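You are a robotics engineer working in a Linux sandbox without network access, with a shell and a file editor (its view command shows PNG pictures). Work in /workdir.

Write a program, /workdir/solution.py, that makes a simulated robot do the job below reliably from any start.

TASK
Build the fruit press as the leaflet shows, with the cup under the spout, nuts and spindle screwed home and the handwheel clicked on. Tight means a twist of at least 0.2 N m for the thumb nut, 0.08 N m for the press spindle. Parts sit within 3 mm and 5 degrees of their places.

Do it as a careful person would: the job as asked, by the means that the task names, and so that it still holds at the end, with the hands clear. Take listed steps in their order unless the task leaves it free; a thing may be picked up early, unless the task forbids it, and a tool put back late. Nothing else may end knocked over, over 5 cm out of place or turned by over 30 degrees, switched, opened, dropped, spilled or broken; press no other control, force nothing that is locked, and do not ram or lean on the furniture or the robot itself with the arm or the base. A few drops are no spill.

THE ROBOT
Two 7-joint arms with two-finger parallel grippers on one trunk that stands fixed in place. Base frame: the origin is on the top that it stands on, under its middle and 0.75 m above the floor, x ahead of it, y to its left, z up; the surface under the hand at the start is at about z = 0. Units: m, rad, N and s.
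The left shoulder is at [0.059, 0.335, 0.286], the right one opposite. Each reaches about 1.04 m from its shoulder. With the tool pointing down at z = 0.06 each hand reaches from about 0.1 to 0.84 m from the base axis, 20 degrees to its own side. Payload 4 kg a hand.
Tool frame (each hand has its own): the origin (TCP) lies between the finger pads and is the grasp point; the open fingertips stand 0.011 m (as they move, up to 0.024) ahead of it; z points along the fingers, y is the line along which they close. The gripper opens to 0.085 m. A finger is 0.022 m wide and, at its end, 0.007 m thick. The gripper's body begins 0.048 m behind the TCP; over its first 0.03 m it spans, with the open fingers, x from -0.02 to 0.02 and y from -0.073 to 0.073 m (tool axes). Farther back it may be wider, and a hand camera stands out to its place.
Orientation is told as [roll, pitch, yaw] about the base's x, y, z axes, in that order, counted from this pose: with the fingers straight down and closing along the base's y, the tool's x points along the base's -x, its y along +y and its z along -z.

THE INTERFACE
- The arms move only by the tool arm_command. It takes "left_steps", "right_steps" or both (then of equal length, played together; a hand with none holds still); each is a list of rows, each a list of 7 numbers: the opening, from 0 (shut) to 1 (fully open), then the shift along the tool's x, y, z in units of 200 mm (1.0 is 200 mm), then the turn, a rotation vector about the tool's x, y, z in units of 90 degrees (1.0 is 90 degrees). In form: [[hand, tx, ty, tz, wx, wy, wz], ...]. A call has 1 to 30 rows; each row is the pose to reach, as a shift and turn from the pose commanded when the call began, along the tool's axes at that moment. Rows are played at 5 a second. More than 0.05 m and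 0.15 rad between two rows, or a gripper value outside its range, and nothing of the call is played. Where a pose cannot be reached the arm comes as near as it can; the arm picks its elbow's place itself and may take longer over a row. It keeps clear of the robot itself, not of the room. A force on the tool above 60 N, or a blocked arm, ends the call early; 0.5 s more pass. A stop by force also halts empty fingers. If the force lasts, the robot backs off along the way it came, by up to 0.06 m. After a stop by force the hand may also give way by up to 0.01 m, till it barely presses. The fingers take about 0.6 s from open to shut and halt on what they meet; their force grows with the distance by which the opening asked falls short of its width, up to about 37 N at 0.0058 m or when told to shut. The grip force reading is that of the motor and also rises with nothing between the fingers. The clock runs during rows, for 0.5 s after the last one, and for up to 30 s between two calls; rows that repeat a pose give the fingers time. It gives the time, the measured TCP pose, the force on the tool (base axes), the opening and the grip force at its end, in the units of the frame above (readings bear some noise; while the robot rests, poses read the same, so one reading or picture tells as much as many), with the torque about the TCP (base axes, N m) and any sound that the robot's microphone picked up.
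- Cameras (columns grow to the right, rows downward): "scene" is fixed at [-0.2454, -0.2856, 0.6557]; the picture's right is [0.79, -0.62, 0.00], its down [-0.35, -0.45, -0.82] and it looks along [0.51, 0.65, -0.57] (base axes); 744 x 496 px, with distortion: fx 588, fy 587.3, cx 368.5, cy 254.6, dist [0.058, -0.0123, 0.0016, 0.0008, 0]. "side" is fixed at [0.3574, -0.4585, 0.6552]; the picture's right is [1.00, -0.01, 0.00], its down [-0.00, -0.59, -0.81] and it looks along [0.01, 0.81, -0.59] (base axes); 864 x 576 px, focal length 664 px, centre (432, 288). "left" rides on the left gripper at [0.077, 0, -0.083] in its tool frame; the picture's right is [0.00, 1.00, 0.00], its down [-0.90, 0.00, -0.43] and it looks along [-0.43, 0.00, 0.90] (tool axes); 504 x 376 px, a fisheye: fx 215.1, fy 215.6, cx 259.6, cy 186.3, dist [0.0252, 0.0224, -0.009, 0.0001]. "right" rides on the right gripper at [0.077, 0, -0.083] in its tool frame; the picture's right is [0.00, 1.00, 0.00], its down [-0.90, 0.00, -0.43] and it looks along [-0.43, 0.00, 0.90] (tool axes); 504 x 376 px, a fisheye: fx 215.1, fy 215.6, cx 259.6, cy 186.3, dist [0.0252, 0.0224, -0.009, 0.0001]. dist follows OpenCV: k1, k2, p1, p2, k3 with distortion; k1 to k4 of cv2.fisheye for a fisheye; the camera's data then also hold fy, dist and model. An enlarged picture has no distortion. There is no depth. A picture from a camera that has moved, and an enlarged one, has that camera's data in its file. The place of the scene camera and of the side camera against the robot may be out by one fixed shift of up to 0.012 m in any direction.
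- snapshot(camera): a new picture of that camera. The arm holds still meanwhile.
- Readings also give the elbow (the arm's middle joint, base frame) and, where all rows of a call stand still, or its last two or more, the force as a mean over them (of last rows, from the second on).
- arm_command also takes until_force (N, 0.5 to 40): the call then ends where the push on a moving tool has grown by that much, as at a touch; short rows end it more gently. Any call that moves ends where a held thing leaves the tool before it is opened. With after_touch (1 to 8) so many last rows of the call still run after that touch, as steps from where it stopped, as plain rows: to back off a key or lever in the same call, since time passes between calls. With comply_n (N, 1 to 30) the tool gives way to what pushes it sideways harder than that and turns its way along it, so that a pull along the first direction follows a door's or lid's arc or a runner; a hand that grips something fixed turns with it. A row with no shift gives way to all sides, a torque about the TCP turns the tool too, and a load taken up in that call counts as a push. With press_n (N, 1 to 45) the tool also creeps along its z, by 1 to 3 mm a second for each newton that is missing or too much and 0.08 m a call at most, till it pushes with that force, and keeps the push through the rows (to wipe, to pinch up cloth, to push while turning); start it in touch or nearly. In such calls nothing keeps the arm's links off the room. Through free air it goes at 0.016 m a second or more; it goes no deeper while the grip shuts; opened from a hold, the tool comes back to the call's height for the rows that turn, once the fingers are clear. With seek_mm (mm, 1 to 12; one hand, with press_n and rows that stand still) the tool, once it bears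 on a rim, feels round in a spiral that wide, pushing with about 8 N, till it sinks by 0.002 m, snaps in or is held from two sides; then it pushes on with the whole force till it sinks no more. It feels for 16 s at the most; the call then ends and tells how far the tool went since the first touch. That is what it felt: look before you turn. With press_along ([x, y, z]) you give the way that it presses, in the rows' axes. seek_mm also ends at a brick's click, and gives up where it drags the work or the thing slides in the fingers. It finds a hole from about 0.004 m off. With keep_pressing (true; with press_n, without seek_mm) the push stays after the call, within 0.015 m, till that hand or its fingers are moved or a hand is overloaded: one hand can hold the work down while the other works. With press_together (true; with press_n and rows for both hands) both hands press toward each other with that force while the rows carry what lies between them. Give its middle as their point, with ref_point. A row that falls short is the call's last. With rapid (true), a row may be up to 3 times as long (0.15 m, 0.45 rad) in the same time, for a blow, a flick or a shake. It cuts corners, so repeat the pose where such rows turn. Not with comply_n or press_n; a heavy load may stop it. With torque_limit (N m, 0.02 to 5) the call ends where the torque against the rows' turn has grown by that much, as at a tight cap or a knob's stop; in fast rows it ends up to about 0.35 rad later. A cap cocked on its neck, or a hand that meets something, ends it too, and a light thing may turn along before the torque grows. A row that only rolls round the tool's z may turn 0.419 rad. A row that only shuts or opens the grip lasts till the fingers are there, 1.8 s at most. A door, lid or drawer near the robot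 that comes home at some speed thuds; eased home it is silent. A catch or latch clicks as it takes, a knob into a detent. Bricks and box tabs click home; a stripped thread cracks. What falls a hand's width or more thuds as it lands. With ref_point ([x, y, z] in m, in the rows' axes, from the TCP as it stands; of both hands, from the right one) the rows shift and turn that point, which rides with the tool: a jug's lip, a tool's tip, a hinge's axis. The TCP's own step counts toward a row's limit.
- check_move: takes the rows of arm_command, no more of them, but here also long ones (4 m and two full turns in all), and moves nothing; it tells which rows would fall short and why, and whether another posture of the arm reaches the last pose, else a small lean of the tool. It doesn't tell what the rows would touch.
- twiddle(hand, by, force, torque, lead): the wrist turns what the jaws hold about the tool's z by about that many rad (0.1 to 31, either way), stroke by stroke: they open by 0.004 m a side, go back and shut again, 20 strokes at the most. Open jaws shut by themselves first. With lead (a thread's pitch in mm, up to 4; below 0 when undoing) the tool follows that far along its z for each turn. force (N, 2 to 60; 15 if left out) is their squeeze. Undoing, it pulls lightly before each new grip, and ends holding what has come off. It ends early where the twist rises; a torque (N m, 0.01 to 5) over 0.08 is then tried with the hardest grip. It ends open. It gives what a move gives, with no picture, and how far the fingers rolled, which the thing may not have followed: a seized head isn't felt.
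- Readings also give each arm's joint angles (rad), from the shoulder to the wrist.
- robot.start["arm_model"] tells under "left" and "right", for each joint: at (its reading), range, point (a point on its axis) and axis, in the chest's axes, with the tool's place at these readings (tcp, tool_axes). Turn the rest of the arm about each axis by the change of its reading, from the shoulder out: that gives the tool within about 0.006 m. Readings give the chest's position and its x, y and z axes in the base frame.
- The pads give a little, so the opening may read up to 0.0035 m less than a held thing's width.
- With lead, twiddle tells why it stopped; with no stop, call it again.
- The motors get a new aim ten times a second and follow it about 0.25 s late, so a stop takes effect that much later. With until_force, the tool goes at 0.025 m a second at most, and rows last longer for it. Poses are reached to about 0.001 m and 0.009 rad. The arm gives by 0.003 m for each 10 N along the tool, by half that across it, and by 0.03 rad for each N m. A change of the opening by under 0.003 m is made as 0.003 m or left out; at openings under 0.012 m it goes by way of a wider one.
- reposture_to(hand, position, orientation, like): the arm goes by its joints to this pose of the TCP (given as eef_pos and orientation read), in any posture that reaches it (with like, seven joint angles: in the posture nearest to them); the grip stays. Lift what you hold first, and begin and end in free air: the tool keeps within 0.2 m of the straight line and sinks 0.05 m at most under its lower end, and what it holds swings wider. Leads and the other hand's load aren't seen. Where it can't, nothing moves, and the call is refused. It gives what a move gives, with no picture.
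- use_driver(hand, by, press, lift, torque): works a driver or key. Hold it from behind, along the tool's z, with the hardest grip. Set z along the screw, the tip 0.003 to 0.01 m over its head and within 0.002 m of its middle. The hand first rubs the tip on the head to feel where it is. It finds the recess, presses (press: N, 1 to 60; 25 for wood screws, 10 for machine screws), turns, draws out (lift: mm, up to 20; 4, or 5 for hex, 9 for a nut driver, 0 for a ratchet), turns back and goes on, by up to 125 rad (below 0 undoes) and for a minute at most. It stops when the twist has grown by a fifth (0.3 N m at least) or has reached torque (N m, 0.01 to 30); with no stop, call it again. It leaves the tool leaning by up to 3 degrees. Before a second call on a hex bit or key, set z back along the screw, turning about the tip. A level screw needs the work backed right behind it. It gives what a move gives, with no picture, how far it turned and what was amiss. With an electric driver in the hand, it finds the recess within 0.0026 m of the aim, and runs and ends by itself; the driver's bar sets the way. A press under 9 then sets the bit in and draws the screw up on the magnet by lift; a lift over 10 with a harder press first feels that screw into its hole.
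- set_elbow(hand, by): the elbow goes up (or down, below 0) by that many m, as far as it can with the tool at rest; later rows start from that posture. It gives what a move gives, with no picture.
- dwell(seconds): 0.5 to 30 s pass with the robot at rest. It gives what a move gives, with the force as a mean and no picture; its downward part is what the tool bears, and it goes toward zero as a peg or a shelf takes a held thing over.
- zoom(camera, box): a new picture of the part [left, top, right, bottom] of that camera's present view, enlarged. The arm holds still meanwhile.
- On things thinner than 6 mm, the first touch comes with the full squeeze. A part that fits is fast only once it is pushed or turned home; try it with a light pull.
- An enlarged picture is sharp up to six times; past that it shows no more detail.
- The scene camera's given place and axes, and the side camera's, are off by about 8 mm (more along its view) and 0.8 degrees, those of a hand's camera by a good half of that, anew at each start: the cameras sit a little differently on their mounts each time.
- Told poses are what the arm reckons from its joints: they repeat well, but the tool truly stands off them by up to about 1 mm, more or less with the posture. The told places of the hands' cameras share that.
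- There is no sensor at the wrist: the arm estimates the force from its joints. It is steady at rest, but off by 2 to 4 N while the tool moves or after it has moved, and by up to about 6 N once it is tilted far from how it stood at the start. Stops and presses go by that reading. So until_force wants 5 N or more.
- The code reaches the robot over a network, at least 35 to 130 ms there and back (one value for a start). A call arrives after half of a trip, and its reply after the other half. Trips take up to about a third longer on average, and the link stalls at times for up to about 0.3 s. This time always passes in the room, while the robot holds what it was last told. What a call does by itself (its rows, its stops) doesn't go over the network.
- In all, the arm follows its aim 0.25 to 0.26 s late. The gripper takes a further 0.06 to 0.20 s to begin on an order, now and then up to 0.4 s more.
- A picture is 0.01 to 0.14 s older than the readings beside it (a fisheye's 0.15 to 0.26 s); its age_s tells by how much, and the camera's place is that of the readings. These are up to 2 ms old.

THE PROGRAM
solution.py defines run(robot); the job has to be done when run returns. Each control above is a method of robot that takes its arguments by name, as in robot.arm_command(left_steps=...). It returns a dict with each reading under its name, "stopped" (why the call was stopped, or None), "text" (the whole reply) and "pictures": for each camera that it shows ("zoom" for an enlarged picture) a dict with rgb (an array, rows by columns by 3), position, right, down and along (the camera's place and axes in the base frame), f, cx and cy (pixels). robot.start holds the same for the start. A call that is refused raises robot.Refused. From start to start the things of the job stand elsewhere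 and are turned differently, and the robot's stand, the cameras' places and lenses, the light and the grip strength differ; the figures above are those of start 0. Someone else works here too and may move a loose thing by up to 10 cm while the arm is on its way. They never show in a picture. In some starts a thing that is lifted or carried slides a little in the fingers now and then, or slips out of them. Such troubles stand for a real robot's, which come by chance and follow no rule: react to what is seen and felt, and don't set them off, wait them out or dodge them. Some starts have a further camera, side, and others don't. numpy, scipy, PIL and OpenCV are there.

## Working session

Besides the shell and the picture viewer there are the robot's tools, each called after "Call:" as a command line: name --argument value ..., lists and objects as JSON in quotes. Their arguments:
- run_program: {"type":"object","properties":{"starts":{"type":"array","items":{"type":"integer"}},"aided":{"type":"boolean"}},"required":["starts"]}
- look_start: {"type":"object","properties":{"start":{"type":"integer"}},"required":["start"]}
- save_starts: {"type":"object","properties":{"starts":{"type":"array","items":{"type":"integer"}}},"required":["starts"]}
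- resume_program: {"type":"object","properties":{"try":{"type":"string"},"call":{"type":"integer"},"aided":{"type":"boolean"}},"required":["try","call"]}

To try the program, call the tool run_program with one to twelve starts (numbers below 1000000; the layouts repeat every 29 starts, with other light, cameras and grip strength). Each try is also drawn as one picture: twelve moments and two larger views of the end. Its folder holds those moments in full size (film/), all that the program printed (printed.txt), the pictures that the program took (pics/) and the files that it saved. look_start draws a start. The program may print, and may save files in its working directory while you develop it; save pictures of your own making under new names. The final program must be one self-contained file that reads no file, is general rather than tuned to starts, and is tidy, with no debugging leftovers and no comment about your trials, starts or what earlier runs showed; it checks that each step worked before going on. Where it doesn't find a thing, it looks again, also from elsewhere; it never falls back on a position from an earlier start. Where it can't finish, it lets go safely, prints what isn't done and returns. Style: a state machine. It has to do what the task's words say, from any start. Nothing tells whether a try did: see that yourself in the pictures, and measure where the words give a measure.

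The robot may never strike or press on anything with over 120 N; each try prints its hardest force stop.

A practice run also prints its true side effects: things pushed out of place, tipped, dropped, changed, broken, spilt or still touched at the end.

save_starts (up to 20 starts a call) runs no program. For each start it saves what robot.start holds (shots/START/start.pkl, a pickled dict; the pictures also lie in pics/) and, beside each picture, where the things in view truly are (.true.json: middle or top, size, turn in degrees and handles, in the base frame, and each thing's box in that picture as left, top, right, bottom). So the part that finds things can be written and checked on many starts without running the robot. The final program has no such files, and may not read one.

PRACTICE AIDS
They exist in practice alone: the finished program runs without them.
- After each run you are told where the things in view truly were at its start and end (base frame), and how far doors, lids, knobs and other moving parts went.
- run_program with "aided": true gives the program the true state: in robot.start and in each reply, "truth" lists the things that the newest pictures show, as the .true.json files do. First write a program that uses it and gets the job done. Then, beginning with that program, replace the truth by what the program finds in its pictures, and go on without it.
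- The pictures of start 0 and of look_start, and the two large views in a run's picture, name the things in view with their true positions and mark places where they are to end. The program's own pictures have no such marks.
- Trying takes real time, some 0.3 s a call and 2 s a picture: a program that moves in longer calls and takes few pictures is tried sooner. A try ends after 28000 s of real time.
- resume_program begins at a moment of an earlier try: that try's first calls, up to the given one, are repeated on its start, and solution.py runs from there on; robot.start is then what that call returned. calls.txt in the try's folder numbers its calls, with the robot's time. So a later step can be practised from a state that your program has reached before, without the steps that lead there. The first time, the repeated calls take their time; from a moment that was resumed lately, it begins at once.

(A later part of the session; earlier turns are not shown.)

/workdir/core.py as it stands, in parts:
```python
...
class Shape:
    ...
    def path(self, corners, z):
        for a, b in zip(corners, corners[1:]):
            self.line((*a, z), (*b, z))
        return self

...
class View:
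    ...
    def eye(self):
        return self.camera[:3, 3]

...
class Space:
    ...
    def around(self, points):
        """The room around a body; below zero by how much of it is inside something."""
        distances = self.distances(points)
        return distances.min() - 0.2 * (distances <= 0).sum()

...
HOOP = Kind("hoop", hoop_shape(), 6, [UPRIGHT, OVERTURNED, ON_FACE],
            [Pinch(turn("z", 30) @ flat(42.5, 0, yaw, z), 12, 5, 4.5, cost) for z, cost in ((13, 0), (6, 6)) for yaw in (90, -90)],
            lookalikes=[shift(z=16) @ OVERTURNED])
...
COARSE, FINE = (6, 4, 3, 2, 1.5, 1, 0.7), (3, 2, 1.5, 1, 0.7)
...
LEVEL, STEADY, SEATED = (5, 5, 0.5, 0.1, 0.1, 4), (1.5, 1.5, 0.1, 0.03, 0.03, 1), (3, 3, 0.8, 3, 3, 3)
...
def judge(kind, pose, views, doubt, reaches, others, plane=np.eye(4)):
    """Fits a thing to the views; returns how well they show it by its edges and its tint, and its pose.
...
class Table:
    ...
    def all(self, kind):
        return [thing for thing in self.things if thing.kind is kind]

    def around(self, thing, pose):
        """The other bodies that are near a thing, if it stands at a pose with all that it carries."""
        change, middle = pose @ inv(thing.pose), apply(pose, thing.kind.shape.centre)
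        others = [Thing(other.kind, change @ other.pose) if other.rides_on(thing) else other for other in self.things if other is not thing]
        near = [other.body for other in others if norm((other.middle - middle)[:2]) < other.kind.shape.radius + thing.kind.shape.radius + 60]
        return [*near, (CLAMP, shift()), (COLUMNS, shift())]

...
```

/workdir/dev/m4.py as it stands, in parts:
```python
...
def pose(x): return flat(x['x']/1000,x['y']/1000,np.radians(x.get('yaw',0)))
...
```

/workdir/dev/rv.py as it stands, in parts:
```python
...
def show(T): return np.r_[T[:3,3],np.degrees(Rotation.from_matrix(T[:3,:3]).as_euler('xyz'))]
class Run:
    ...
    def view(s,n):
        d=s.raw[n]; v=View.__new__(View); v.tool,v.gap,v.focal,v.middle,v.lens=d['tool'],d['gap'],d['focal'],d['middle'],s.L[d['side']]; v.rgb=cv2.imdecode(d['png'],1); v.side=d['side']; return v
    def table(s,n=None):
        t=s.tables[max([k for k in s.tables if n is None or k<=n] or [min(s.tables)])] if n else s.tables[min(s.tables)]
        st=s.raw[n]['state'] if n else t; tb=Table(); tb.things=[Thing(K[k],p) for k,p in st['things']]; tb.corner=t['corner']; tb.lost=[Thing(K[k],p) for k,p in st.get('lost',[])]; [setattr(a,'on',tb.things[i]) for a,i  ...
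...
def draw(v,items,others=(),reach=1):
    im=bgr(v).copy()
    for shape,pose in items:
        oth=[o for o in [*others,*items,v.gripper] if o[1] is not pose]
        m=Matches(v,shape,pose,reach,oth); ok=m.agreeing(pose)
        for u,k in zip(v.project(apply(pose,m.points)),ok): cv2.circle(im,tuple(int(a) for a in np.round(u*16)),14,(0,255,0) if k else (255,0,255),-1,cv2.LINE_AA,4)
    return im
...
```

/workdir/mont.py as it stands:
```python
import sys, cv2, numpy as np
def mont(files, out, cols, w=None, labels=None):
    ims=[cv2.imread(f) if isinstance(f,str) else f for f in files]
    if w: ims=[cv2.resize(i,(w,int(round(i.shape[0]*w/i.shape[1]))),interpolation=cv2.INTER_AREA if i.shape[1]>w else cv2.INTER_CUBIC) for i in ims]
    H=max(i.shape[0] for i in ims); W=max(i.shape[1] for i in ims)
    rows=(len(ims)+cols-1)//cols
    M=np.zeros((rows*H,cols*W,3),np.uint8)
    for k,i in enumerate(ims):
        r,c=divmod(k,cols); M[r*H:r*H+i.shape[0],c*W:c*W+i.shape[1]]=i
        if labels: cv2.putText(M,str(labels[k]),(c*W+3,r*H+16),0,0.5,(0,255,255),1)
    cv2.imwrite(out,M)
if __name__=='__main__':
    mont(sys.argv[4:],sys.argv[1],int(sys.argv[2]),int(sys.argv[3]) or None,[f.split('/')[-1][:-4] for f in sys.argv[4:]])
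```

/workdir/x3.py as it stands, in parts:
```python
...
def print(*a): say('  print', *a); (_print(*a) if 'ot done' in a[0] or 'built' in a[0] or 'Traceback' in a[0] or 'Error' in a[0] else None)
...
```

```bash
cd /workdir; export OMP_NUM_THREADS=1; cat > tmp/t1.py <<'E'
import sys; sys.path.insert(0,'/workdir/dev')
from rv import *
ims=[];lab=[]
for r,n in (('038_start99',139),('038_start99',140),('038_start95',139)):
    R=Run(r); tb=R.table(n); h=tb.all(HOOP)[0]; v=R.view(n)
    for ch in (np.eye(4),HOOP.lookalikes[0]):
        o=tb.around(h,h.pose); m,p=judge(HOOP,h.pose@ch,[v],LEVEL,COARSE,o); print(r,n,'%.2f'%m,show(p)); ims.append(draw(v,[(HOOP.shape,p)],o)); lab.append(f'{n} {m:.2f}')
mont(ims[:4],'/workdir/tmp/m.png',2,None,lab)
E
python3 tmp/t1.py
```

```text
038_start99 139 0.76 [318.46 190.96  -0.83  -0.01  -0.   135.67]
038_start99 139 0.72 [ 318.66  191.08   15.07 -179.99    0.    -44.47]
038_start99 140 0.75 [318.93 191.    -0.72  -0.01  -0.   135.54]
038_start99 140 0.68 [ 319.5   191.65   15.06 -179.98    0.01  -44.38]
038_start95 139 0.77 [490.3  326.21  25.37 177.12   9.22  32.83]
038_start95 139 0.88 [ 488.31  323.97    9.59    2.87   -9.23 -147.14]
```

View /workdir/tmp/m.png

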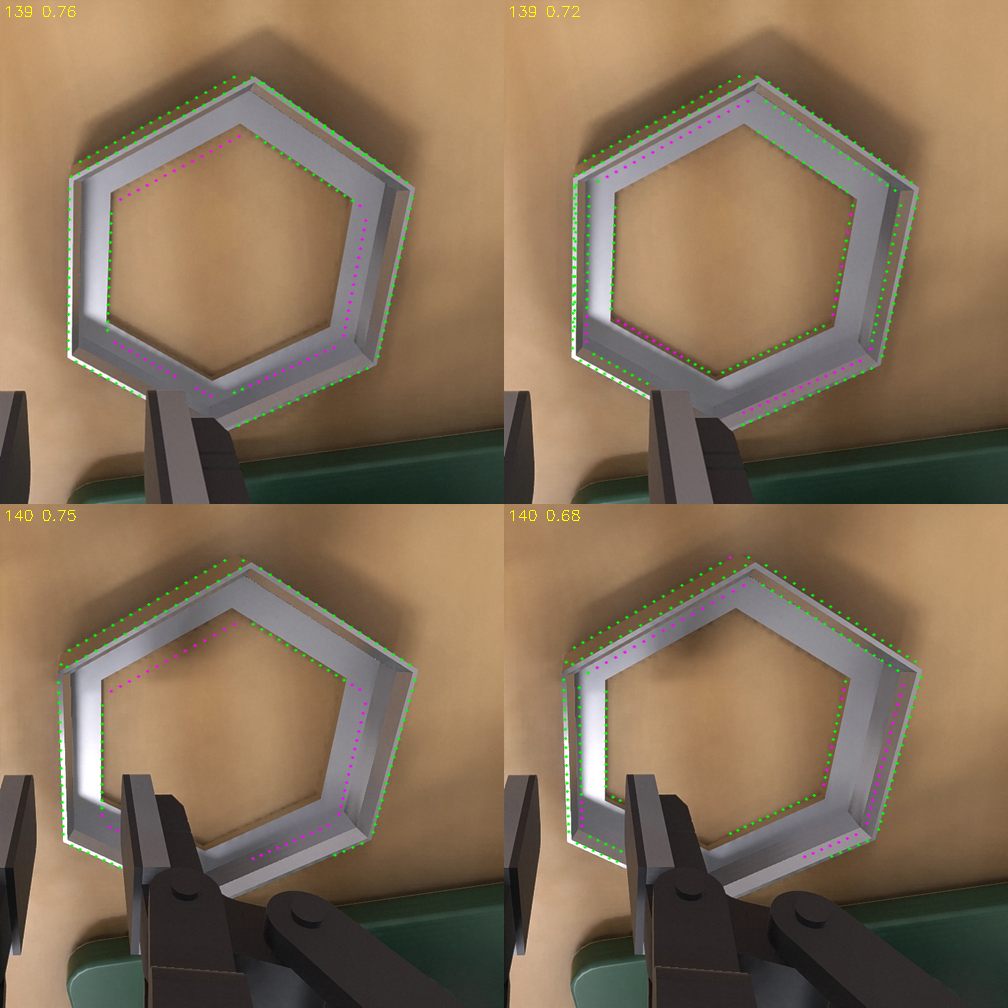

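```bash
cd /workdir; ls; ls src; wc -l src/*.py; diff -rq src tmp/src_038; cat src_run.py; cat build.py; ls runs | tail -5; df -h /workdir | tail -1
```

```text
__pycache__
build.py
core.py
dev
dev0.py
dev1.py
ex1.py
ex2.py
ex3.py
ex4.py
ex5.py
mont.py
pics
runs
shots
solution.py
src
src_run.py
start0
tmp
x0.py
x1.py
x2.py
x3.py
x4.py
a_geometry.py
b_shapes.py
c_vision.py
d_arms.py
e_space.py
f_parts.py
g_search.py
h_plan.py
i_builder.py
   104 src/a_geometry.py
   261 src/b_shapes.py
   274 src/c_vision.py
   172 src/d_arms.py
   137 src/e_space.py
   170 src/f_parts.py
   303 src/g_search.py
   156 src/h_plan.py
   512 src/i_builder.py
  2089 total

def run(robot):
    Builder(robot).run()
import glob,sys
src=''.join(open(f).read() for f in sorted(glob.glob('/workdir/src/*.py')))
open('/workdir/core.py','w').write(src)
extra=''.join('\n'+open(f).read() for f in sys.argv[1:])
open('/workdir/solution.py','w').write(src.rstrip('\n')+'\n'+extra)
print(len(src.splitlines()),'lines')
038_start93
038_start94
038_start95
038_start97
038_start99
/dev/vda        252G  5.8G   76G   8% /
```

```bash
cd /workdir; cat src/a_geometry.py src/b_shapes.py
```

```text
"""Builds the fruit press.

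The hand cameras survey the table and find every part by its edges. A state machine then takes the
parts in the leaflet's order: look, grip, carry, fit, check. Lengths are in mm and poses are 4 x 4
matrices in the base frame; angles are in degrees, except for joints and rotation vectors (rad).
"""
import functools
from dataclasses import dataclass, field, replace
from enum import Enum, auto
from operator import itemgetter

import cv2
import numpy as np
from scipy import ndimage
from scipy.spatial.transform import Rotation

# ------------------------------------------------------------------------------------- geometry

inv = np.linalg.inv
norm = np.linalg.norm


def frame(position=(0, 0, 0), axes=np.eye(3)):
    pose = np.eye(4)
    pose[:3, :3], pose[:3, 3] = axes, position
    return pose


def shift(x=0.0, y=0.0, z=0.0):
    return frame((x, y, z))


def turn(axis, degrees):
    c, s = np.cos(np.radians(degrees)), np.sin(np.radians(degrees))
    i, j = {"x": (1, 2), "y": (2, 0), "z": (0, 1)}[axis]
    pose = np.eye(4)
    pose[i, i], pose[i, j], pose[j, i], pose[j, j] = c, -s, s, c
    return pose


def flat(x, y, yaw, z=0.0):
    return shift(x, y, z) @ turn("z", yaw)


def twist(vector):
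    """The pose for a shift and a rotation vector."""
    return frame(vector[:3], Rotation.from_rotvec(vector[3:]).as_matrix())


def untwist(pose):
    return np.r_[pose[:3, 3], Rotation.from_matrix(pose[:3, :3]).as_rotvec()]


def apply(pose, points):
    return np.asarray(points) @ pose[:3, :3].T + pose[:3, 3]


def raised(pose, height):
    return shift(z=height) @ pose


def yaw_of(pose):
    return np.degrees(np.arctan2(pose[1, 0], pose[0, 0]))


def angle_between(a, b):
    return np.degrees(np.arctan2(norm(np.cross(a, b)), np.dot(a, b)))


def wrap(angle, period=360.0):
    return (angle + period / 2) % period - period / 2


def polygon(sides, radius, start=0.0):
    angles = np.radians(start) + 2 * np.pi * np.arange(sides) / sides
    return radius * np.c_[np.cos(angles), np.sin(angles)]


def hexagon(apothem):
    return polygon(6, apothem / np.cos(np.pi / 6))


def rectangle(x0, x1, y0, y1):
    return np.array([[x0, y0], [x1, y0], [x1, y1], [x0, y1]], float)


def spun(corners, degrees):
    return np.asarray(corners) @ turn("z", degrees)[:2, :2].T


def attitudes_of(step, period):
    """Turns in all directions, about step degrees apart, of a thing that repeats itself round z with a period."""
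    found = []
    for lean in np.linspace(0, 180, int(180 / step) + 2):
        for roll in np.linspace(0, period, int(period / step * abs(np.sin(np.radians(lean)))) + 1, endpoint=False):
            found += [turn("z", yaw) @ turn("y", lean) @ turn("z", roll) for yaw in np.arange(0, 360, step)]
    return found


def distance_to_segment(points, a, b):
    share = np.clip((points - a) @ (b - a) / ((b - a) @ (b - a)), 0, 1)
    return norm(points - a - share[..., None] * (b - a), axis=-1)


# --------------------------------------------------------------------------------------- shapes


class Shape:
    """A thing's sharp edges, round sides and convex solids in its own frame, its tints, and those of its small parts."""

    SPACING = 3.0

    def __init__(self, *tints, trim=None):
        self.tints, self.trim = tints or ("grey",), trim
        self.edges = np.empty((0, 6))
        self.rounds = []
        self.solids = []

    def line(self, a, b):
        a, b = np.array(a, float), np.array(b, float)
        count = int(np.clip(norm(b - a) / self.SPACING, 4, 30))
        share = np.arange(1, count + 1)[:, None] / (count + 1)
        along = np.tile((b - a) / norm(b - a), (count, 1))
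        self.edges = np.r_[self.edges, np.c_[a + share * (b - a), along]]
        return self

    def path(self, corners, z):
        for a, b in zip(corners, corners[1:]):
            self.line((*a, z), (*b, z))
        return self

    def outline(self, corners, z):
        return self.path([*corners, corners[0]], z)

    def ring(self, radius, z, at=(0, 0), span=(0, 360)):
        count = int(np.clip(np.radians(span[1] - span[0]) * radius / self.SPACING, 24, 90))
        angles = np.radians(np.interp(np.arange(count) + 0.5, (0, count), span))
        c, s = np.cos(angles), np.sin(angles)
        self.edges = np.r_[self.edges, np.c_[at[0] + radius * c, at[1] + radius * s, z + 0 * c, -s, c, 0 * c]]
        return self

    def prism(self, corners, z0, z1):
        corners = np.array(corners, float)
        normals = (np.roll(corners, -1, 0) - corners)[:, ::-1] * (1, -1)
        normals /= norm(normals, axis=1)[:, None] * np.sign((normals * (corners - corners.mean(0))).sum())
        planes = np.r_[np.c_[normals, 0 * normals[:, 0], (normals * corners).sum(1)], [[0, 0, 1, z1], [0, 0, -1, -z0]]]
        vertices = np.array([(*corner, z) for z in (z0, z1) for corner in corners])
        self.solids.append((vertices, planes))
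        return self

    def block(self, corners, z0, z1):
        """A prism with the edges of both its faces."""
        return self.prism(corners, z0, z1).outline(corners, z0).outline(corners, z1)

    def box(self, corners, z0, z1):
        """A prism with all its edges."""
        for corner in corners:
            self.line((*corner, z0), (*corner, z1))
        return self.block(corners, z0, z1)

    def sides(self, radius, z0, z1, at=(0, 0)):
        self.rounds.append((radius, z0, z1, np.array(at, float)))
        return self

    def rod(self, radius, z0, z1, at=(0, 0)):
        return self.sides(radius, z0, z1, at).prism(polygon(24, radius) + at, z0, z1)

    def wall(self, inner, outer, z0, z1):
        """The solid between two outlines with equally many corners."""
        for k in range(len(inner)):
            self.prism([inner[k - 1], outer[k - 1], outer[k], inner[k]], z0, z1)
        return self

    def points(self, eye):
        """Edge points with their directions, the outlines of round sides as seen from the eye included."""
        found = [self.edges]
        for radius, z0, z1, at in self.rounds:
            count = int(np.clip((z1 - z0) / 2, 4, 14))
            towards = eye[:2] - at
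            spread = np.arccos(min(radius / (norm(towards) + 1e-6), 1))
            for angle in np.arctan2(towards[1], towards[0]) + np.array([-spread, spread]):
                rows = np.tile([*(at + radius * np.array([np.cos(angle), np.sin(angle)])), 0, 0, 0, 1.0], (count, 1))
                rows[:, 2] = np.linspace(z0, z1, count + 2)[1:-1]
                found.append(rows)
        found = np.concatenate(found)
        return found[:, :3], found[:, 3:]

    def visible(self, eye, most):
        """An even choice of the edge points that the eye sees."""
        points, along = self.points(eye)
        chosen = np.arange(0, len(points), len(points) // (3 * most) + 1)
        chosen = chosen[~self.hides(points[chosen], eye, -0.5)]
        chosen = chosen[np.linspace(0, len(chosen) - 1, min(most, len(chosen))).astype(int)]
        return points[chosen], along[chosen]

    def hides(self, points, eye, margin):
        """Which points a solid, grown by the margin, hides from the eye."""
        planes, firsts = self.faces
        outside = planes[:, :3] @ points.T - planes[:, 3:] - margin
        rate = planes[:, :3] @ (eye - points).T
        crossing = -outside / np.where(abs(rate) < 1e-9, 1e-9, rate)
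        enters = np.maximum.reduceat(np.where(rate < 0, crossing, 0), firsts).clip(0)
        return (enters < np.minimum.reduceat(np.where(rate >= 0, crossing, 1), firsts)).any(0)

    def distances(self, points):
        """About how far each point is outside the solids."""
        planes, firsts = self.faces
        return np.maximum.reduceat(planes[:, :3] @ points.T - planes[:, 3:], firsts).min(0)

    def faces(self):
        """The planes of all solids, and where those of each solid begin."""
        planes = [planes for _, planes in self.solids]
        return np.concatenate(planes), np.cumsum([0, *map(len, planes)])[:-1]

    def vertices(self):
        return np.concatenate([vertices for vertices, _ in self.solids])

    def skin(self):
        """Points all over the solids' surfaces."""
        found = [self.vertices]
        for vertices, planes in self.solids:
            ticks = [np.linspace(low, high, int((high - low) / 7) + 2) for low, high in zip(vertices.min(0), vertices.max(0))]
            grid = np.stack(np.meshgrid(*ticks), -1).reshape(-1, 3)
            depth = (planes[:, 3] - grid @ planes[:, :3].T).min(1)
            found.append(grid[(depth > -0.01) & (depth < 3)])
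        return np.concatenate(found)

    def inner(self):
        """Points spread evenly through the solids."""
        points = np.random.default_rng(0).uniform(self.vertices.min(0), self.vertices.max(0), (3000, 3))
        return points[self.distances(points) < -0.8][:200]

    def centre(self):
        return (self.vertices.min(0) + self.vertices.max(0)) / 2

    def radius(self):
        return norm(self.vertices - self.centre, axis=1).max()


POST_Y, POST_TOP, STUD_TOP, PLATFORM, SEAT_X = 83.0, 166.0, 201.0, 60.0, 96.0
STAVE_RADIUS, STAVE_LENGTH = 39.5, 70.0
RACK_SLOTS = [shift(x, y, 12) for x in (-36, 36) for y in (-40, 0, 40)]


def stand_shape():
    """x points from the platform's middle to the cup's seat."""
    shape = Shape("green", trim="grey").prism(rectangle(-69, 69, -99, 99), 0, 11).prism(rectangle(0, 129, -32, 32), 0, 11)
    for z in (2, 10):
        shape.path([(-70, -88), (-70, 88)], z).path([(130, -21), (130, 21)], z)
        for side in (1, -1):
            for a, b in (((-58, 100), (58, 100)), ((70, 88), (70, 36)), ((73, 33), (118, 33))):
                shape.path(np.array([a, b]) * (1, side), z)
    for at in ((0, POST_Y), (0, -POST_Y)):
        shape.rod(7, 30, POST_TOP, at).ring(7, POST_TOP, at).rod(4, POST_TOP, STUD_TOP - 1, at).ring(3.1, STUD_TOP, at)
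    shape.ring(69.5, PLATFORM - 2).prism(polygon(36, 69.5), 50, PLATFORM - 2)
    return shape.ring(25, 15, (SEAT_X, 0)).ring(22.4, 15, (SEAT_X, 0))


def cup_shape():
    shape = Shape().ring(21, 38.6).ring(18.7, 38.6).ring(21, 0).sides(21, 0, 38.6)
    return shape.prism(polygon(24, 21), 0, 38.6)


def pan_shape():
    """x points along the spout."""
    shape = Shape().ring(62, 23, span=(14, 346)).ring(58.5, 23, span=(14, 346)).ring(62, 0, span=(20, 340))
    shape.outline(hexagon(33.6), 16).prism(hexagon(33.6), 0, 16).prism(polygon(24, 62), 0, 4)
    for k in range(6):
        shape.path(spun([(48.2, -12), (48.2, 12)], 30 + 60 * k), 18)
        shape.outline(spun([(39, 0), (48.6, -6), (48.6, 6)], 60 * k), 16)
    for k in range(1, 24):
        shape.prism(spun(rectangle(58.5, 61.4, -8.2, 8.2), 15 * k), 0, 23)
    for side in (1, -1):
        shape.path([(64, 11.8 * side), (86, 11.8 * side), (86, 9 * side), (64, 9 * side)], 13.7)
    return shape.prism(rectangle(58, 86, -11.8, 11.8), 0, 13.7)


def stave_shape():
    return Shape("oak", trim="wood").box(rectangle(-18, 18, -4, 4), 0, STAVE_LENGTH)


def hoop_shape():
    """x points to a corner."""
    shape = Shape().outline(hexagon(48.5), 16).outline(hexagon(36.5), 16).outline(hexagon(48.5), 0)
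    return shape.outline(hexagon(44.3), 0).wall(hexagon(36.5), hexagon(48.5), 0, 16)


def plunger_shape():
    return Shape().ring(34, 12).ring(34, 2).rod(34, 0, 12).rod(9, 14, 77).ring(7.8, 78)


def yoke_shape():
    shape = Shape("green", trim="brass").block(rectangle(-99, 99, -15, 15), 0, 16).ring(13, 20).ring(6.75, 20).rod(13, 16, 20)
    for z in (0, 16):
        shape.ring(4.7, z, (POST_Y, 0)).ring(4.7, z, (-POST_Y, 0))
    return shape


def holder_shape():
    return Shape().ring(26, 30).ring(7.4, 30).ring(26, 0).rod(26, 0, 30)


def nut_shape():
    return Shape("brass").ring(13.8, 16).ring(4.2, 16).ring(13.8, 5).rod(13.8, 5, 16).ring(8.5, 0).ring(4.2, 0).rod(8.5, 0, 5)


def spindle_shape():
    """From the tip up: thread, head and the handwheel's pin."""
    shape = Shape().rod(5.3, 1.5, 26).rod(14, 26, 41).rod(5, 41, 53)
    return shape.ring(3.8, 0).ring(14, 26).ring(14, 41).ring(3.7, 54)


def wheel_shape():
    return Shape("red").ring(27.3, 14).ring(27.3, 0).ring(12, 16).prism(polygon(24, 27.3), 0, 14).prism(polygon(12, 11), 14, 18)


def rack_shape(filled):
    shape = Shape("grey", *["oak"] * filled).block(rectangle(-64.5, 64.5, -54.5, 54.5), 0, 12)
    for slot in RACK_SLOTS:
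        corners = rectangle(-22, 22, -6.5, 6.5) + slot[:2, 3]
        shape.prism(corners, 12, 22).path(corners[:2], 22).path(corners[2:], 22)
        if filled:
            shape.box(rectangle(-18, 18, -4, 4) + slot[:2, 3], 12, 12 + STAVE_LENGTH)
    return shape


def leaflet_shape():
    """A board that leans back by 30 degrees; x points from the middle of its lower edge to its back."""
    shape = Shape()
    for x in np.arange(0, 150, 7.5):
        shape.prism(rectangle(x, 165, -213, 213), x * 1.732, (x + 7.5) * 1.732)
    return shape


def fingertip(gap):
    """How far the fingertips stand ahead of the TCP."""
    return np.sqrt(58.0**2 - (gap / 2 - 6) ** 2) - 34


@functools.lru_cache(maxsize=None)
def gripper_shape(gap):
    """The hand in the tool frame; its edges are those of the light strip on each finger pad."""
    shape, tip, half = Shape(), fingertip(gap), gap / 2
    for side in (1, -1):
        for start, end, width, outer in ((0, 6, 11, 8), (6, 28, 11, 13), (28, 38, 11, 20), (38, 44, 13, 26), (44, 52, 18, 34), (52, 66, 20, 48)):
            shape.prism(rectangle(-width, width, half, min(half + outer, 75)) * (1, side), tip - end, tip - start)
        for y in (half + 1.6, half + 6.65):
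            shape.line((11, side * y, tip - 36.6), (11, side * y, tip - 2.6))
        for z in (tip - 36.6, tip - 2.6):
            shape.line((11, side * (half + 1.6), z), (11, side * (half + 6.65), z))
    knuckles = min(half + 64, 75)
    shape.prism(rectangle(-20, 20, -knuckles, knuckles), -93, -48).prism(polygon(12, 44), -170, -80)
    shape.prism(rectangle(-56, -30, -18, 18), -118, -80).prism(rectangle(30, 80, -46, 46), -170, -135)
    return shape


CAMERA_BODY = Shape().prism(rectangle(66, 102, -16, 16), -114, -79).prism(rectangle(38, 70, -16, 16), -130, -100)
```

```bash
cd /workdir; cat src/c_vision.py src/d_arms.py
```

```text
# --------------------------------------------------------------------------------------- vision

CAMERA_MOUNT = frame((76.8, 0, -82.5), [[0, -0.90268, -0.43031], [1, 0, 0], [0, -0.43031, 0.90268]])
TINTS = [("wood", 0, 0), ("oak", 0.14, 0), ("oak", 0.2, -0.2), ("oak", 0.05, 0.2), ("grey", -0.22, 0.33), ("green", -0.63, 0.15),
         ("green", -0.42, 0.26), ("red", 0.76, 0.28), ("red", 0.2, 0.38), ("brass", 0.04, -0.65), ("blue", -1.0, 0.9)]
DIRECTIONS = 8


def chroma(rgb):
    """The logarithms of red and of blue over green."""
    logs = np.log(cv2.blur(np.asarray(rgb, np.float32), (3, 3)) + 4)
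    return logs[..., ::2] - logs[..., 1:2]


def direction_of(x, y):
    return np.rint(np.arctan2(y, x) * DIRECTIONS / np.pi).astype(int) % DIRECTIONS


class Lens:
    """A hand camera: its fisheye's data, how it renders the table's wood, and how far it sits off its told mount."""

    def __init__(self, picture):
        self.data, self.error = picture, np.zeros(6)
        colours = chroma(picture["rgb"]).reshape(-1, 2)
        self.wood = np.median(colours[(abs(colours - (0.35, -0.52)) < (0.25, 0.37)).all(1)], 0)

    @property
    def mount(self):
        return CAMERA_MOUNT @ twist(self.error)

    def box_around(self, ray, half_angle):
        """The square of the fisheye picture that spans an angle (rad) to each side of a ray."""
        data = self.data
        off_axis = np.arctan2(norm(ray[:2]), ray[2])
        bent = off_axis * (1 + np.dot(data["dist"][:4], off_axis ** np.array([2, 4, 6, 8])))
        middle = np.array([data["cx"], data["cy"]]) + data["f"] * bent * ray[:2] / (norm(ray[:2]) + 1e-9)
        size = np.array(data["rgb"].shape[1::-1])
        half = np.clip(data["f"] * half_angle, size[0] / 12, size[1] / 2)
        middle = np.clip(middle, half, size - half)
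        return [int(round(value)) for value in (*(middle - half), *(middle + half))]


class View:
    """An enlarged picture of a hand camera, with the pose and opening that the hand had."""

    def __init__(self, picture, lens, tcp, gap):
        left, _, right = np.linalg.svd(np.array([picture["right"], picture["down"], picture["along"]]).T)
        self.tool = frame(tcp, left @ right @ CAMERA_MOUNT[:3, :3].T)
        self.lens, self.gap = lens, gap
        self.rgb = np.asarray(picture["rgb"], np.uint8)
        self.focal, self.middle = picture["f"], np.array([picture["cx"], picture["cy"]])

    @property
    def camera(self):
        return self.tool @ self.lens.mount

    @property
    def eye(self):
        return self.camera[:3, 3]

    @property
    def gripper(self):
        return gripper_shape(round(self.gap, 1)), self.tool

    def pixels(self, seen):
        """Pixels of points given in the camera's frame."""
        return self.middle + self.focal * seen[..., :2] / np.maximum(seen[..., 2:], 1e-3)

    def project(self, points):
        return self.pixels(apply(inv(self.camera), points))

    def inside(self, pixels, border=4):
        return ((pixels >= border) & (pixels < np.array(self.rgb.shape[1::-1]) - 1 - border)).all(-1)

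    def shows(self, points, border=4):
        return self.inside(self.project(points), border)

    def scale_at(self, point):
        """Pixels for each mm."""
        return self.focal / max(apply(inv(self.camera), point)[2], 1)

    def levels(self):
        """The picture on a root scale, where dark edges count as much as bright ones."""
        return np.uint8(15.7 * np.sqrt(self.rgb + np.float32(8)) + 0.5)

    def tints(self):
        """For each pixel, the nearest of the TINTS, which are given by their chroma over that of the table's wood."""
        colours = chroma(self.rgb) - np.float32(self.lens.wood)
        return np.uint8(np.argmin([((colours - np.float32(tint)) ** 2).sum(-1) for _, *tint in TINTS], 0))

    def tinted(self, *tints):
        """Which pixels have one of the tints; glare passes for any light one, and most readily for brass."""
        found = np.array([name in tints for name, _, _ in TINTS])[self.tints]
        if tints[0] == "brass":
            return found | (self.rgb[..., 1] > 190)
        return found | (self.rgb[..., 0] > 245) if {"brass", "grey", "oak"} & set(tints) else found

    def edge_distances(self):
        """At half size, for each direction of the normal, the distance (px of the full size) to the nearest edge."""
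        image = cv2.pyrDown(self.levels)
        edges = cv2.Canny(image, 20, 40, L2gradient=True) > 0
        dx, dy = (cv2.Sobel(image, cv2.CV_32F, *order) for order in ((1, 0), (0, 1)))
        angles = np.arctan2(2 * (dx * dy).sum(-1), (dx * dx - dy * dy).sum(-1)) * DIRECTIONS / (2 * np.pi)
        masks = [edges & (abs(wrap(angles - k, DIRECTIONS)) < 0.9) for k in range(DIRECTIONS)]
        return np.uint8([2 * cv2.distanceTransform(np.uint8(~mask), cv2.DIST_L2, 3).clip(0, 127) for mask in masks])

    def silhouette(self, bodies):
        mask, to_camera = np.zeros(self.rgb.shape[:2], np.uint8), inv(self.camera)
        for shape, pose in bodies:
            for vertices, _ in shape.solids:
                seen = apply(to_camera @ pose, vertices)
                if seen[:, 2].min() > 1:
                    cv2.fillConvexPoly(mask, cv2.convexHull(np.int32(np.rint(self.pixels(seen)).clip(-9000, 9000))), 1)
        return mask > 0

    def nearest_edges(self, pixels, normals, reach, tints):
        """Offset (px) and contrast of the best edge within reach along each normal, beside one of the tints.

        Grey things mirror other tints, so any edge will do for them.
        """
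        step = max(0.5, reach / 12)
        low, high = np.int32(pixels.min(0) - 2 * reach - 6).clip(0), np.int32(pixels.max(0) + 2 * reach + 7)
        image = cv2.GaussianBlur(np.float32(self.levels[low[1]:high[1], low[0]:high[0]]), (0, 0), max(0.8, step))
        offsets = step * np.arange(-np.ceil(reach / step) - 2, np.ceil(reach / step) + 2.5)
        profile = 0
        for aside in (-3 * step, 0, 3 * step):
            starts = pixels - low + aside * normals[:, ::-1] * (1, -1)
            grid = (starts[:, None] + offsets[:, None] * normals[:, None]).astype(np.float32)
            profile = profile + cv2.remap(image, grid, None, cv2.INTER_CUBIC, borderMode=cv2.BORDER_REPLICATE) / 3
        slope = norm(profile[:, 2:] - profile[:, :-2], axis=2)
        before, here, after, offsets = slope[:, :-2], slope[:, 1:-1], slope[:, 2:], offsets[2:-2]
        merit = np.where((here > before) & (here >= after), np.sqrt(here) * np.exp(-((offsets / reach) ** 2)), 0)
        if "grey" not in tints:
            grid = np.float32(pixels[:, None] + offsets[:, None] * normals[:, None])
            merit *= cv2.remap(cv2.dilate(np.uint8(self.tinted(*tints)), np.ones((7, 7))), grid, None, cv2.INTER_NEAREST)
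        best = np.arange(len(pixels)), merit.argmax(1)
        a, b, c = before[best], here[best], after[best]
        return offsets[best[1]] + step * 0.5 * (a - c) / np.minimum(a - 2 * b + c, -1e-6), np.where(merit[best] > 0, b, 0)


def hidden(points, eye, bodies):
    """Which points lie behind or in one of the bodies."""
    found = np.zeros(len(points), bool)
    for shape, pose in bodies:
        back = inv(pose)
        found[~found] = shape.hides(apply(back, points[~found]), apply(back, eye), 0.5)
    return found


class Matches:
    """The edge points of a shape that one view shows, each paired with an edge of the picture."""

    FAINTEST = 2.5

    def __init__(self, view, shape, pose, reach, others=()):
        self.view, camera = view, view.camera
        eye = apply(inv(pose), camera[:3, 3])
        points, along = shape.points(eye)
        to_camera = inv(camera) @ pose
        seen = apply(to_camera, points)
        shown = (seen[:, 2] > 10) & view.inside(view.pixels(seen))
        shown[shown] = ~shape.hides(points[shown], eye, -0.5)
        shown[shown] = ~hidden(apply(pose, points[shown]), view.eye, others)
        self.points, pixels = points[shown], view.pixels(seen[shown])
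        tangents = view.pixels(apply(to_camera, self.points + 0.1 * along[shown])) - pixels
        self.normals = tangents[:, ::-1] * (1, -1) / (norm(tangents, axis=1)[:, None] + 1e-12)
        self.scale = view.focal / np.median(seen[shown, 2]) if shown.any() else 1.0
        self.reach = max(reach * self.scale, 1.5)
        offsets, contrast = view.nearest_edges(pixels, self.normals, self.reach, (*shape.tints, shape.trim)) if shown.any() else np.zeros((2, 0))
        self.targets = pixels + offsets[:, None] * self.normals
        self.weights = np.where(contrast > self.FAINTEST, np.minimum(contrast / 12, 1), 0)

    def linearise(self, pose):
        """Misses (mm), their weights, and their slopes by a twist of the thing and of the camera."""
        to_camera = inv(self.view.camera) @ pose
        seen = apply(to_camera, self.points)
        misses = ((self.view.pixels(seen) - self.targets) * self.normals).sum(1)
        weights = self.weights / (1 + (misses / max(self.reach / 4, 0.5)) ** 2)
        slope = np.c_[self.normals, -(self.normals * seen[:, :2]).sum(1) / seen[:, 2]] * self.view.focal / seen[:, 2:] / self.scale
        local = slope @ to_camera[:3, :3]
        return misses / self.scale, weights, np.c_[local, np.cross(self.points, local)], -np.c_[slope, np.cross(seen, slope)]

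    def agreeing(self, pose):
        """For each point, whether the picture has an edge right on it."""
        return (self.weights > 0) & (abs(self.linearise(pose)[0]) < max(1.0, 0.9 / self.scale))


def fit(shape, pose, views, doubt, reaches, others=(), plane=np.eye(4)):
    """Moves a shape onto the edges of the views; returns its pose and the share of its edges that are there.

    doubt is how far its middle may be off (3 in mm) and it may be turned (3 in degrees), along the axes of
    the plane. Its size is left a little free, so that a slight misfit does not pass for a change of distance.
    """
    stiffness = 1 / np.r_[doubt[:3], np.radians(doubt[3:]), 0.3 / shape.radius] ** 2
    axes = frame(shape.centre, pose[:3, :3].T @ plane[:3, :3])
    turned, lever = axes[:3, :3], np.cross(np.eye(3), shape.centre)
    to_own = np.block([[turned, lever @ turned], [np.zeros((3, 3)), turned]])
    first, moved = pose, np.zeros(7)
    for reach in reaches:
        matches = [Matches(view, shape, pose, reach, [*others, view.gripper]) for view in views]
        for _ in range(4):
            system, pull = np.diag(stiffness), stiffness * moved
            for match in matches:
                misses, weights, slopes, _ = match.linearise(pose)
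                slopes = np.c_[slopes @ to_own, (slopes[:, :3] * (match.points - shape.centre)).sum(1)]
                system = system + slopes.T @ (slopes * weights[:, None])
                pull = pull + slopes.T @ (weights * (misses + slopes[:, 6] * moved[6]))
            moved = moved - np.linalg.solve(system, pull)
            pose = first @ axes @ twist(moved[:6]) @ inv(axes)
    agreeing = np.concatenate([Matches(view, shape, pose, 1.6, [*others, view.gripper]).agreeing(pose) for view in views])
    return pose, agreeing.sum() / max(len(agreeing), 15)


def edge_support(shape, views, places, attitudes, slack):
    """Yields for each attitude how well the shape's edges would lie on edges of the views at each place."""
    sights = []
    for view in views:
        to_camera = inv(view.camera)
        middles = np.float32(apply(to_camera, places))
        near = np.flatnonzero(view.inside(view.pixels(middles), -0.5 * shape.radius * view.focal / middles[:, 2:].clip(1)))
        if len(near):
            middle = places[near].mean(0)
            merits = np.float32(np.exp(-0.5 * (np.arange(256) / (slack * view.scale_at(middle))) ** 2))
            table = np.pad(merits[view.edge_distances], ((0, 0), (1, 1), (1, 1)), constant_values=-1)
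            sights.append((view, to_camera, near, middle, middles[near], table))
    for attitude in attitudes:
        hits, seen = np.zeros((2, len(places)), np.float32)
        for view, to_camera, near, middle, middles, table in sights:
            points, along = shape.visible(apply(inv(attitude), view.eye - middle), 48)
            offsets, along = apply(attitude, points) @ to_camera[:3, :3].T, along @ (to_camera @ attitude)[:3, :3].T
            there = apply(to_camera, middle) + offsets
            tangents = view.pixels(there + along) - view.pixels(there)
            x, y, z = (middles[:, axis] + np.float32(offsets[:, axis, None]) for axis in range(3))
            zoom = np.float32(view.focal / 2) / z.clip(1)
            columns = np.int32(x * zoom + np.float32(view.middle[0] / 2 + 1.5)).clip(0, table.shape[2] - 1)
            rows = np.int32(y * zoom + np.float32(view.middle[1] / 2 + 1.5)).clip(0, table.shape[1] - 1)
            layers = np.int32(direction_of(tangents[:, 1:], -tangents[:, :1]))
            found = table.take((layers * table.shape[1] + rows) * table.shape[2] + columns)
            hits[near] += found.clip(0).sum(0)
            seen[near] += (found >= 0).sum(0)
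        yield hits / (seen + 12)


def calibrate(lens, finger_views, shape, pose, views):
    """Finds how the camera sits on its mount, from the hand's own fingers and a thing seen from several sides."""
    lens.error = np.zeros(6)
    shifts = np.mgrid[-9:9:0.8, -9:9:0.8, -16:16:1.5].reshape(3, -1).T
    support = 0
    for view in finger_views:
        places = view.tool[:3, 3] - shifts @ view.camera[:3, :3].T
        support = support + next(edge_support(view.gripper[0], [view], places, [frame(axes=view.tool[:3, :3])], 0.6))
    lens.error[:3] = shifts[support.argmax()]
    stiffness = 1 / np.array([5, 5, 8, 0.015, 0.015, 0.015, 50, 50, 1.0, 0.002, 0.002, 0.5]) ** 2
    first, moved = pose, np.r_[lens.error, np.zeros(6)]
    for reach in (12, 10, 8, 6, 4, 3, 2, 1.5, 1, 1, 0.7):
        fingers = [Matches(view, *view.gripper, min(reach, 2.0)) for view in finger_views]
        matches = [Matches(view, shape, pose, reach, [view.gripper]) for view in views]
        for _ in range(4):
            system, pull = np.diag(stiffness), stiffness * moved
            for match in fingers + matches:
                on_hand = match in fingers
                misses, weights, by_thing, by_camera = match.linearise(match.view.tool if on_hand else pose)
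                slopes = np.c_[by_camera, by_thing * (not on_hand)]
                weights = weights * (4 if on_hand else 0.3)
                system = system + slopes.T @ (slopes * weights[:, None])
                pull = pull + slopes.T @ (weights * misses)
            moved = moved - np.linalg.solve(system, pull)
            lens.error, pose = moved[:6], first @ twist(moved[6:])
    return pose


# ----------------------------------------------------------------------------------------- arms

SHOULDERS = {"left": np.array([60, 330, 285.8]), "right": np.array([60, -330, 285.8])}
JOINT_SIGNS = {"left": np.array([-1, 1, 1, 1, 1, 1, 1]), "right": np.array([1, 1, -1, 1, -1, 1, -1])}
JOINT_LIMITS = np.array([3.054, 2.199, 3.054, 2.531, 3.054, 2.042, 3.054])
UPPER_ARM, FOREARM, WRIST = 420.8, 314.4, 309.5
PARKED = np.array([0.1, 0.05, 0, 0.6, 0, 1.3, 0])
DOWN = np.diag([-1.0, 1.0, -1.0, 1.0])
FULL_OPENING = 85.0


def pointing(yaw, pitch=0.0):
    """Fingers down, camera opposite the yaw's direction; a positive pitch raises the camera."""
    return turn("z", yaw) @ turn("y", pitch) @ DOWN


def bearing(side, pose):
    """The direction of a place from an arm's shoulder."""
    x, y, _ = pose[:3, 3] - SHOULDERS[side]
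    return np.degrees(np.arctan2(y, x))


def ball_joint(angles):
    return turn("z", angles[0]) @ turn("y", angles[1]) @ turn("z", angles[2])


def ball_angles(axes):
    return np.array([np.arctan2(axes[1, 2], axes[0, 2]), np.arccos(np.clip(axes[2, 2], -1, 1)), np.arctan2(axes[2, 1], -axes[2, 0])])


def forward(side, joints):
    """The elbow's and the wrist's place and the tool's pose."""
    angles = np.degrees(joints * JOINT_SIGNS[side])
    elbow = frame(SHOULDERS[side]) @ ball_joint(angles[:3]) @ shift(z=UPPER_ARM)
    wrist = elbow @ turn("y", angles[3]) @ shift(z=FOREARM)
    return elbow[:3, 3], wrist[:3, 3], wrist @ ball_joint(angles[4:] + (0, 0, 180)) @ shift(z=WRIST)


def posture(side, tool, swivel=0.0):
    """Joints for a tool pose, with the elbow swivelled (degrees) from straight up; None if out of range."""
    wrist = tool[:3, 3] - WRIST * tool[:3, 2] - SHOULDERS[side]
    length = norm(wrist)
    cosine = (length**2 - UPPER_ARM**2 - FOREARM**2) / (2 * UPPER_ARM * FOREARM)
    if abs(cosine) > 0.97:
        return None
    bend = np.arccos(cosine)
    lean = np.arccos(wrist[2] / length) - np.arctan2(FOREARM * np.sin(bend), UPPER_ARM + FOREARM * cosine)
    bearing = np.arctan2(wrist[1], wrist[0])
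    shoulder = np.array([bearing, lean, 0.0])
    upper = ball_joint(np.degrees(shoulder))
    if swivel:
        upper = twist(np.r_[0, 0, 0, np.radians(swivel) * wrist / length]) @ upper
        shoulder = ball_angles(upper)
        if abs(shoulder[2]) > np.pi / 2:
            shoulder = wrap(shoulder * (1, -1, 1) + (np.pi, 0, np.pi), 2 * np.pi)
    hand = ball_angles((upper @ turn("y", np.degrees(bend))).T @ tool @ turn("z", 180))
    joints = np.r_[shoulder, bend, hand] * JOINT_SIGNS[side]
    return joints if (abs(joints) < JOINT_LIMITS - 0.03).all() else None


def swivel_of(side, joints):
    elbow, wrist, _ = forward(side, joints)
    line, upper = wrist - SHOULDERS[side], elbow - SHOULDERS[side]
    aside = np.cross(line, (0, 0, 1))
    return np.degrees(np.arctan2(upper @ aside, upper @ np.cross(aside, line) / norm(line)))


class Setback(Exception):
    """Something did not go as planned."""


class Slipped(Setback):
    """The held part has left the fingers."""


class Hand:
    """One arm with its gripper and camera."""

    def __init__(self, robot, side):
        self.robot, self.side = robot, side
        self.lens = Lens(robot.start["pictures"][side])
        self.read(robot.start)
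        self.aim, self.opening = self.tool, min(self.gap, FULL_OPENING)
        self.held_width = None

    def read(self, reply):
        def reading(name):
            return np.array(reply[f"{self.side}_{name}"], float)

        axes = Rotation.from_euler("xyz", reading("orientation")).as_matrix()
        self.tool = frame(1000 * reading("eef_pos"), axes) @ DOWN
        self.joints, self.gap = reading("joint angles"), 1000 * float(reading("finger_gap"))
        self.reply = reply

    def holds(self, width):
        return max(width - 5, width / 2) < self.gap < width + 5

    def call(self, control, **arguments):
        """Works a control; afterwards the aim is where the tool is. Returns whether a stop that was asked for came."""
        self.read(getattr(self.robot, control)(**arguments))
        self.aim, stopped = self.tool, self.reply["stopped"]
        if self.held_width and (not self.holds(self.held_width) or "left the tool" in (stopped or "")):
            raise Slipped("the part slipped out of the fingers")
        if stopped and not {"until_force", "seek_mm", "torque"} & set(arguments):
            raise Setback(stopped)
        return bool(stopped)

    def play(self, poses, **options):
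        """Plays one row for each pose."""
        steps = [untwist(inv(self.aim) @ pose) / np.repeat([200, np.pi / 2], 3) for pose in poses]
        rows = [[self.opening / FULL_OPENING, *map(float, step)] for step in steps]
        stopped = self.call("arm_command", **{f"{self.side}_steps": rows}, **options)
        if not stopped and "press_n" not in options:
            self.aim = poses[-1]
        return stopped

    def move(self, goal, pace=30.0, settle=2, **options):
        """Goes straight to a pose, by about pace mm a row."""
        start, way = self.aim, untwist(inv(self.aim) @ goal)
        count = int(max(norm(way[:3]) / pace, norm(way[3:]) / 0.13)) + 1
        poses = [start @ twist(way * k / count) for k in range(1, count + 1)] + [goal] * settle
        return any(self.play(poses[first:first + 30], **options) for first in range(0, len(poses), 30))

    def feel(self, goal, force=12.0, pace=5.0):
        """Goes slowly to a pose; returns whether it touched something on the way."""
        return self.move(goal, pace, until_force=force)

    def home_in(self, goal):
        """Goes to a pose near by, and takes up what the joints' friction leaves over."""
        for _ in range(5):
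            miss = untwist(inv(self.tool) @ goal)
            if norm(miss[:3]) < 0.35 and norm(miss[3:]) < 0.005:
                break
            if norm(miss[:3]) < 6:
                self.move(self.aim @ twist(miss))
            elif self.feel(self.aim @ twist(miss)):
                raise Setback("the hand touched something on its way")

    def rise(self, height):
        self.move(raised(self.aim, height), pace=12)

    def set_opening(self, opening):
        self.opening, self.held_width = float(np.clip(opening, 0, FULL_OPENING)), None
        if abs(self.gap - self.opening) > 1.5:
            self.play([self.aim] * 3)

    def swing(self, joints, halvings=2):
        """Goes by the joints to a posture; a way that the robot refuses is cut up, and a short piece is gone straight."""
        tool = forward(self.side, joints)[2]
        angles = Rotation.from_matrix((tool @ DOWN)[:3, :3]).as_euler("xyz")
        try:
            self.call("reposture_to", hand=self.side, position=(tool[:3, 3] / 1000).tolist(), orientation=angles.tolist(), like=joints.tolist())
        except self.robot.Refused:
            if halvings:
                self.swing((self.joints + joints) / 2, halvings - 1)
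                self.swing(joints, halvings - 1)
            else:
                self.move(tool)
        self.aim = tool

    def zoom(self, box):
        return View(self.robot.zoom(camera=self.side, box=box)["pictures"]["zoom"], self.lens, self.tool[:3, 3], self.gap)

    def look(self, point, radius):
        """An enlarged picture of the ball around a point."""
        ray = apply(inv(self.tool @ self.lens.mount), point)
        return self.zoom(self.lens.box_around(ray, np.arctan2(radius, norm(ray))))

    def look_about(self):
        """Six enlarged pictures that cover what lies beyond the fingers."""
        middle = int(self.lens.data["cx"])
        return [self.zoom([middle + left, top, middle + left + 120, top + 120]) for left in (-170, -60, 50) for top in (0, 110)]
```

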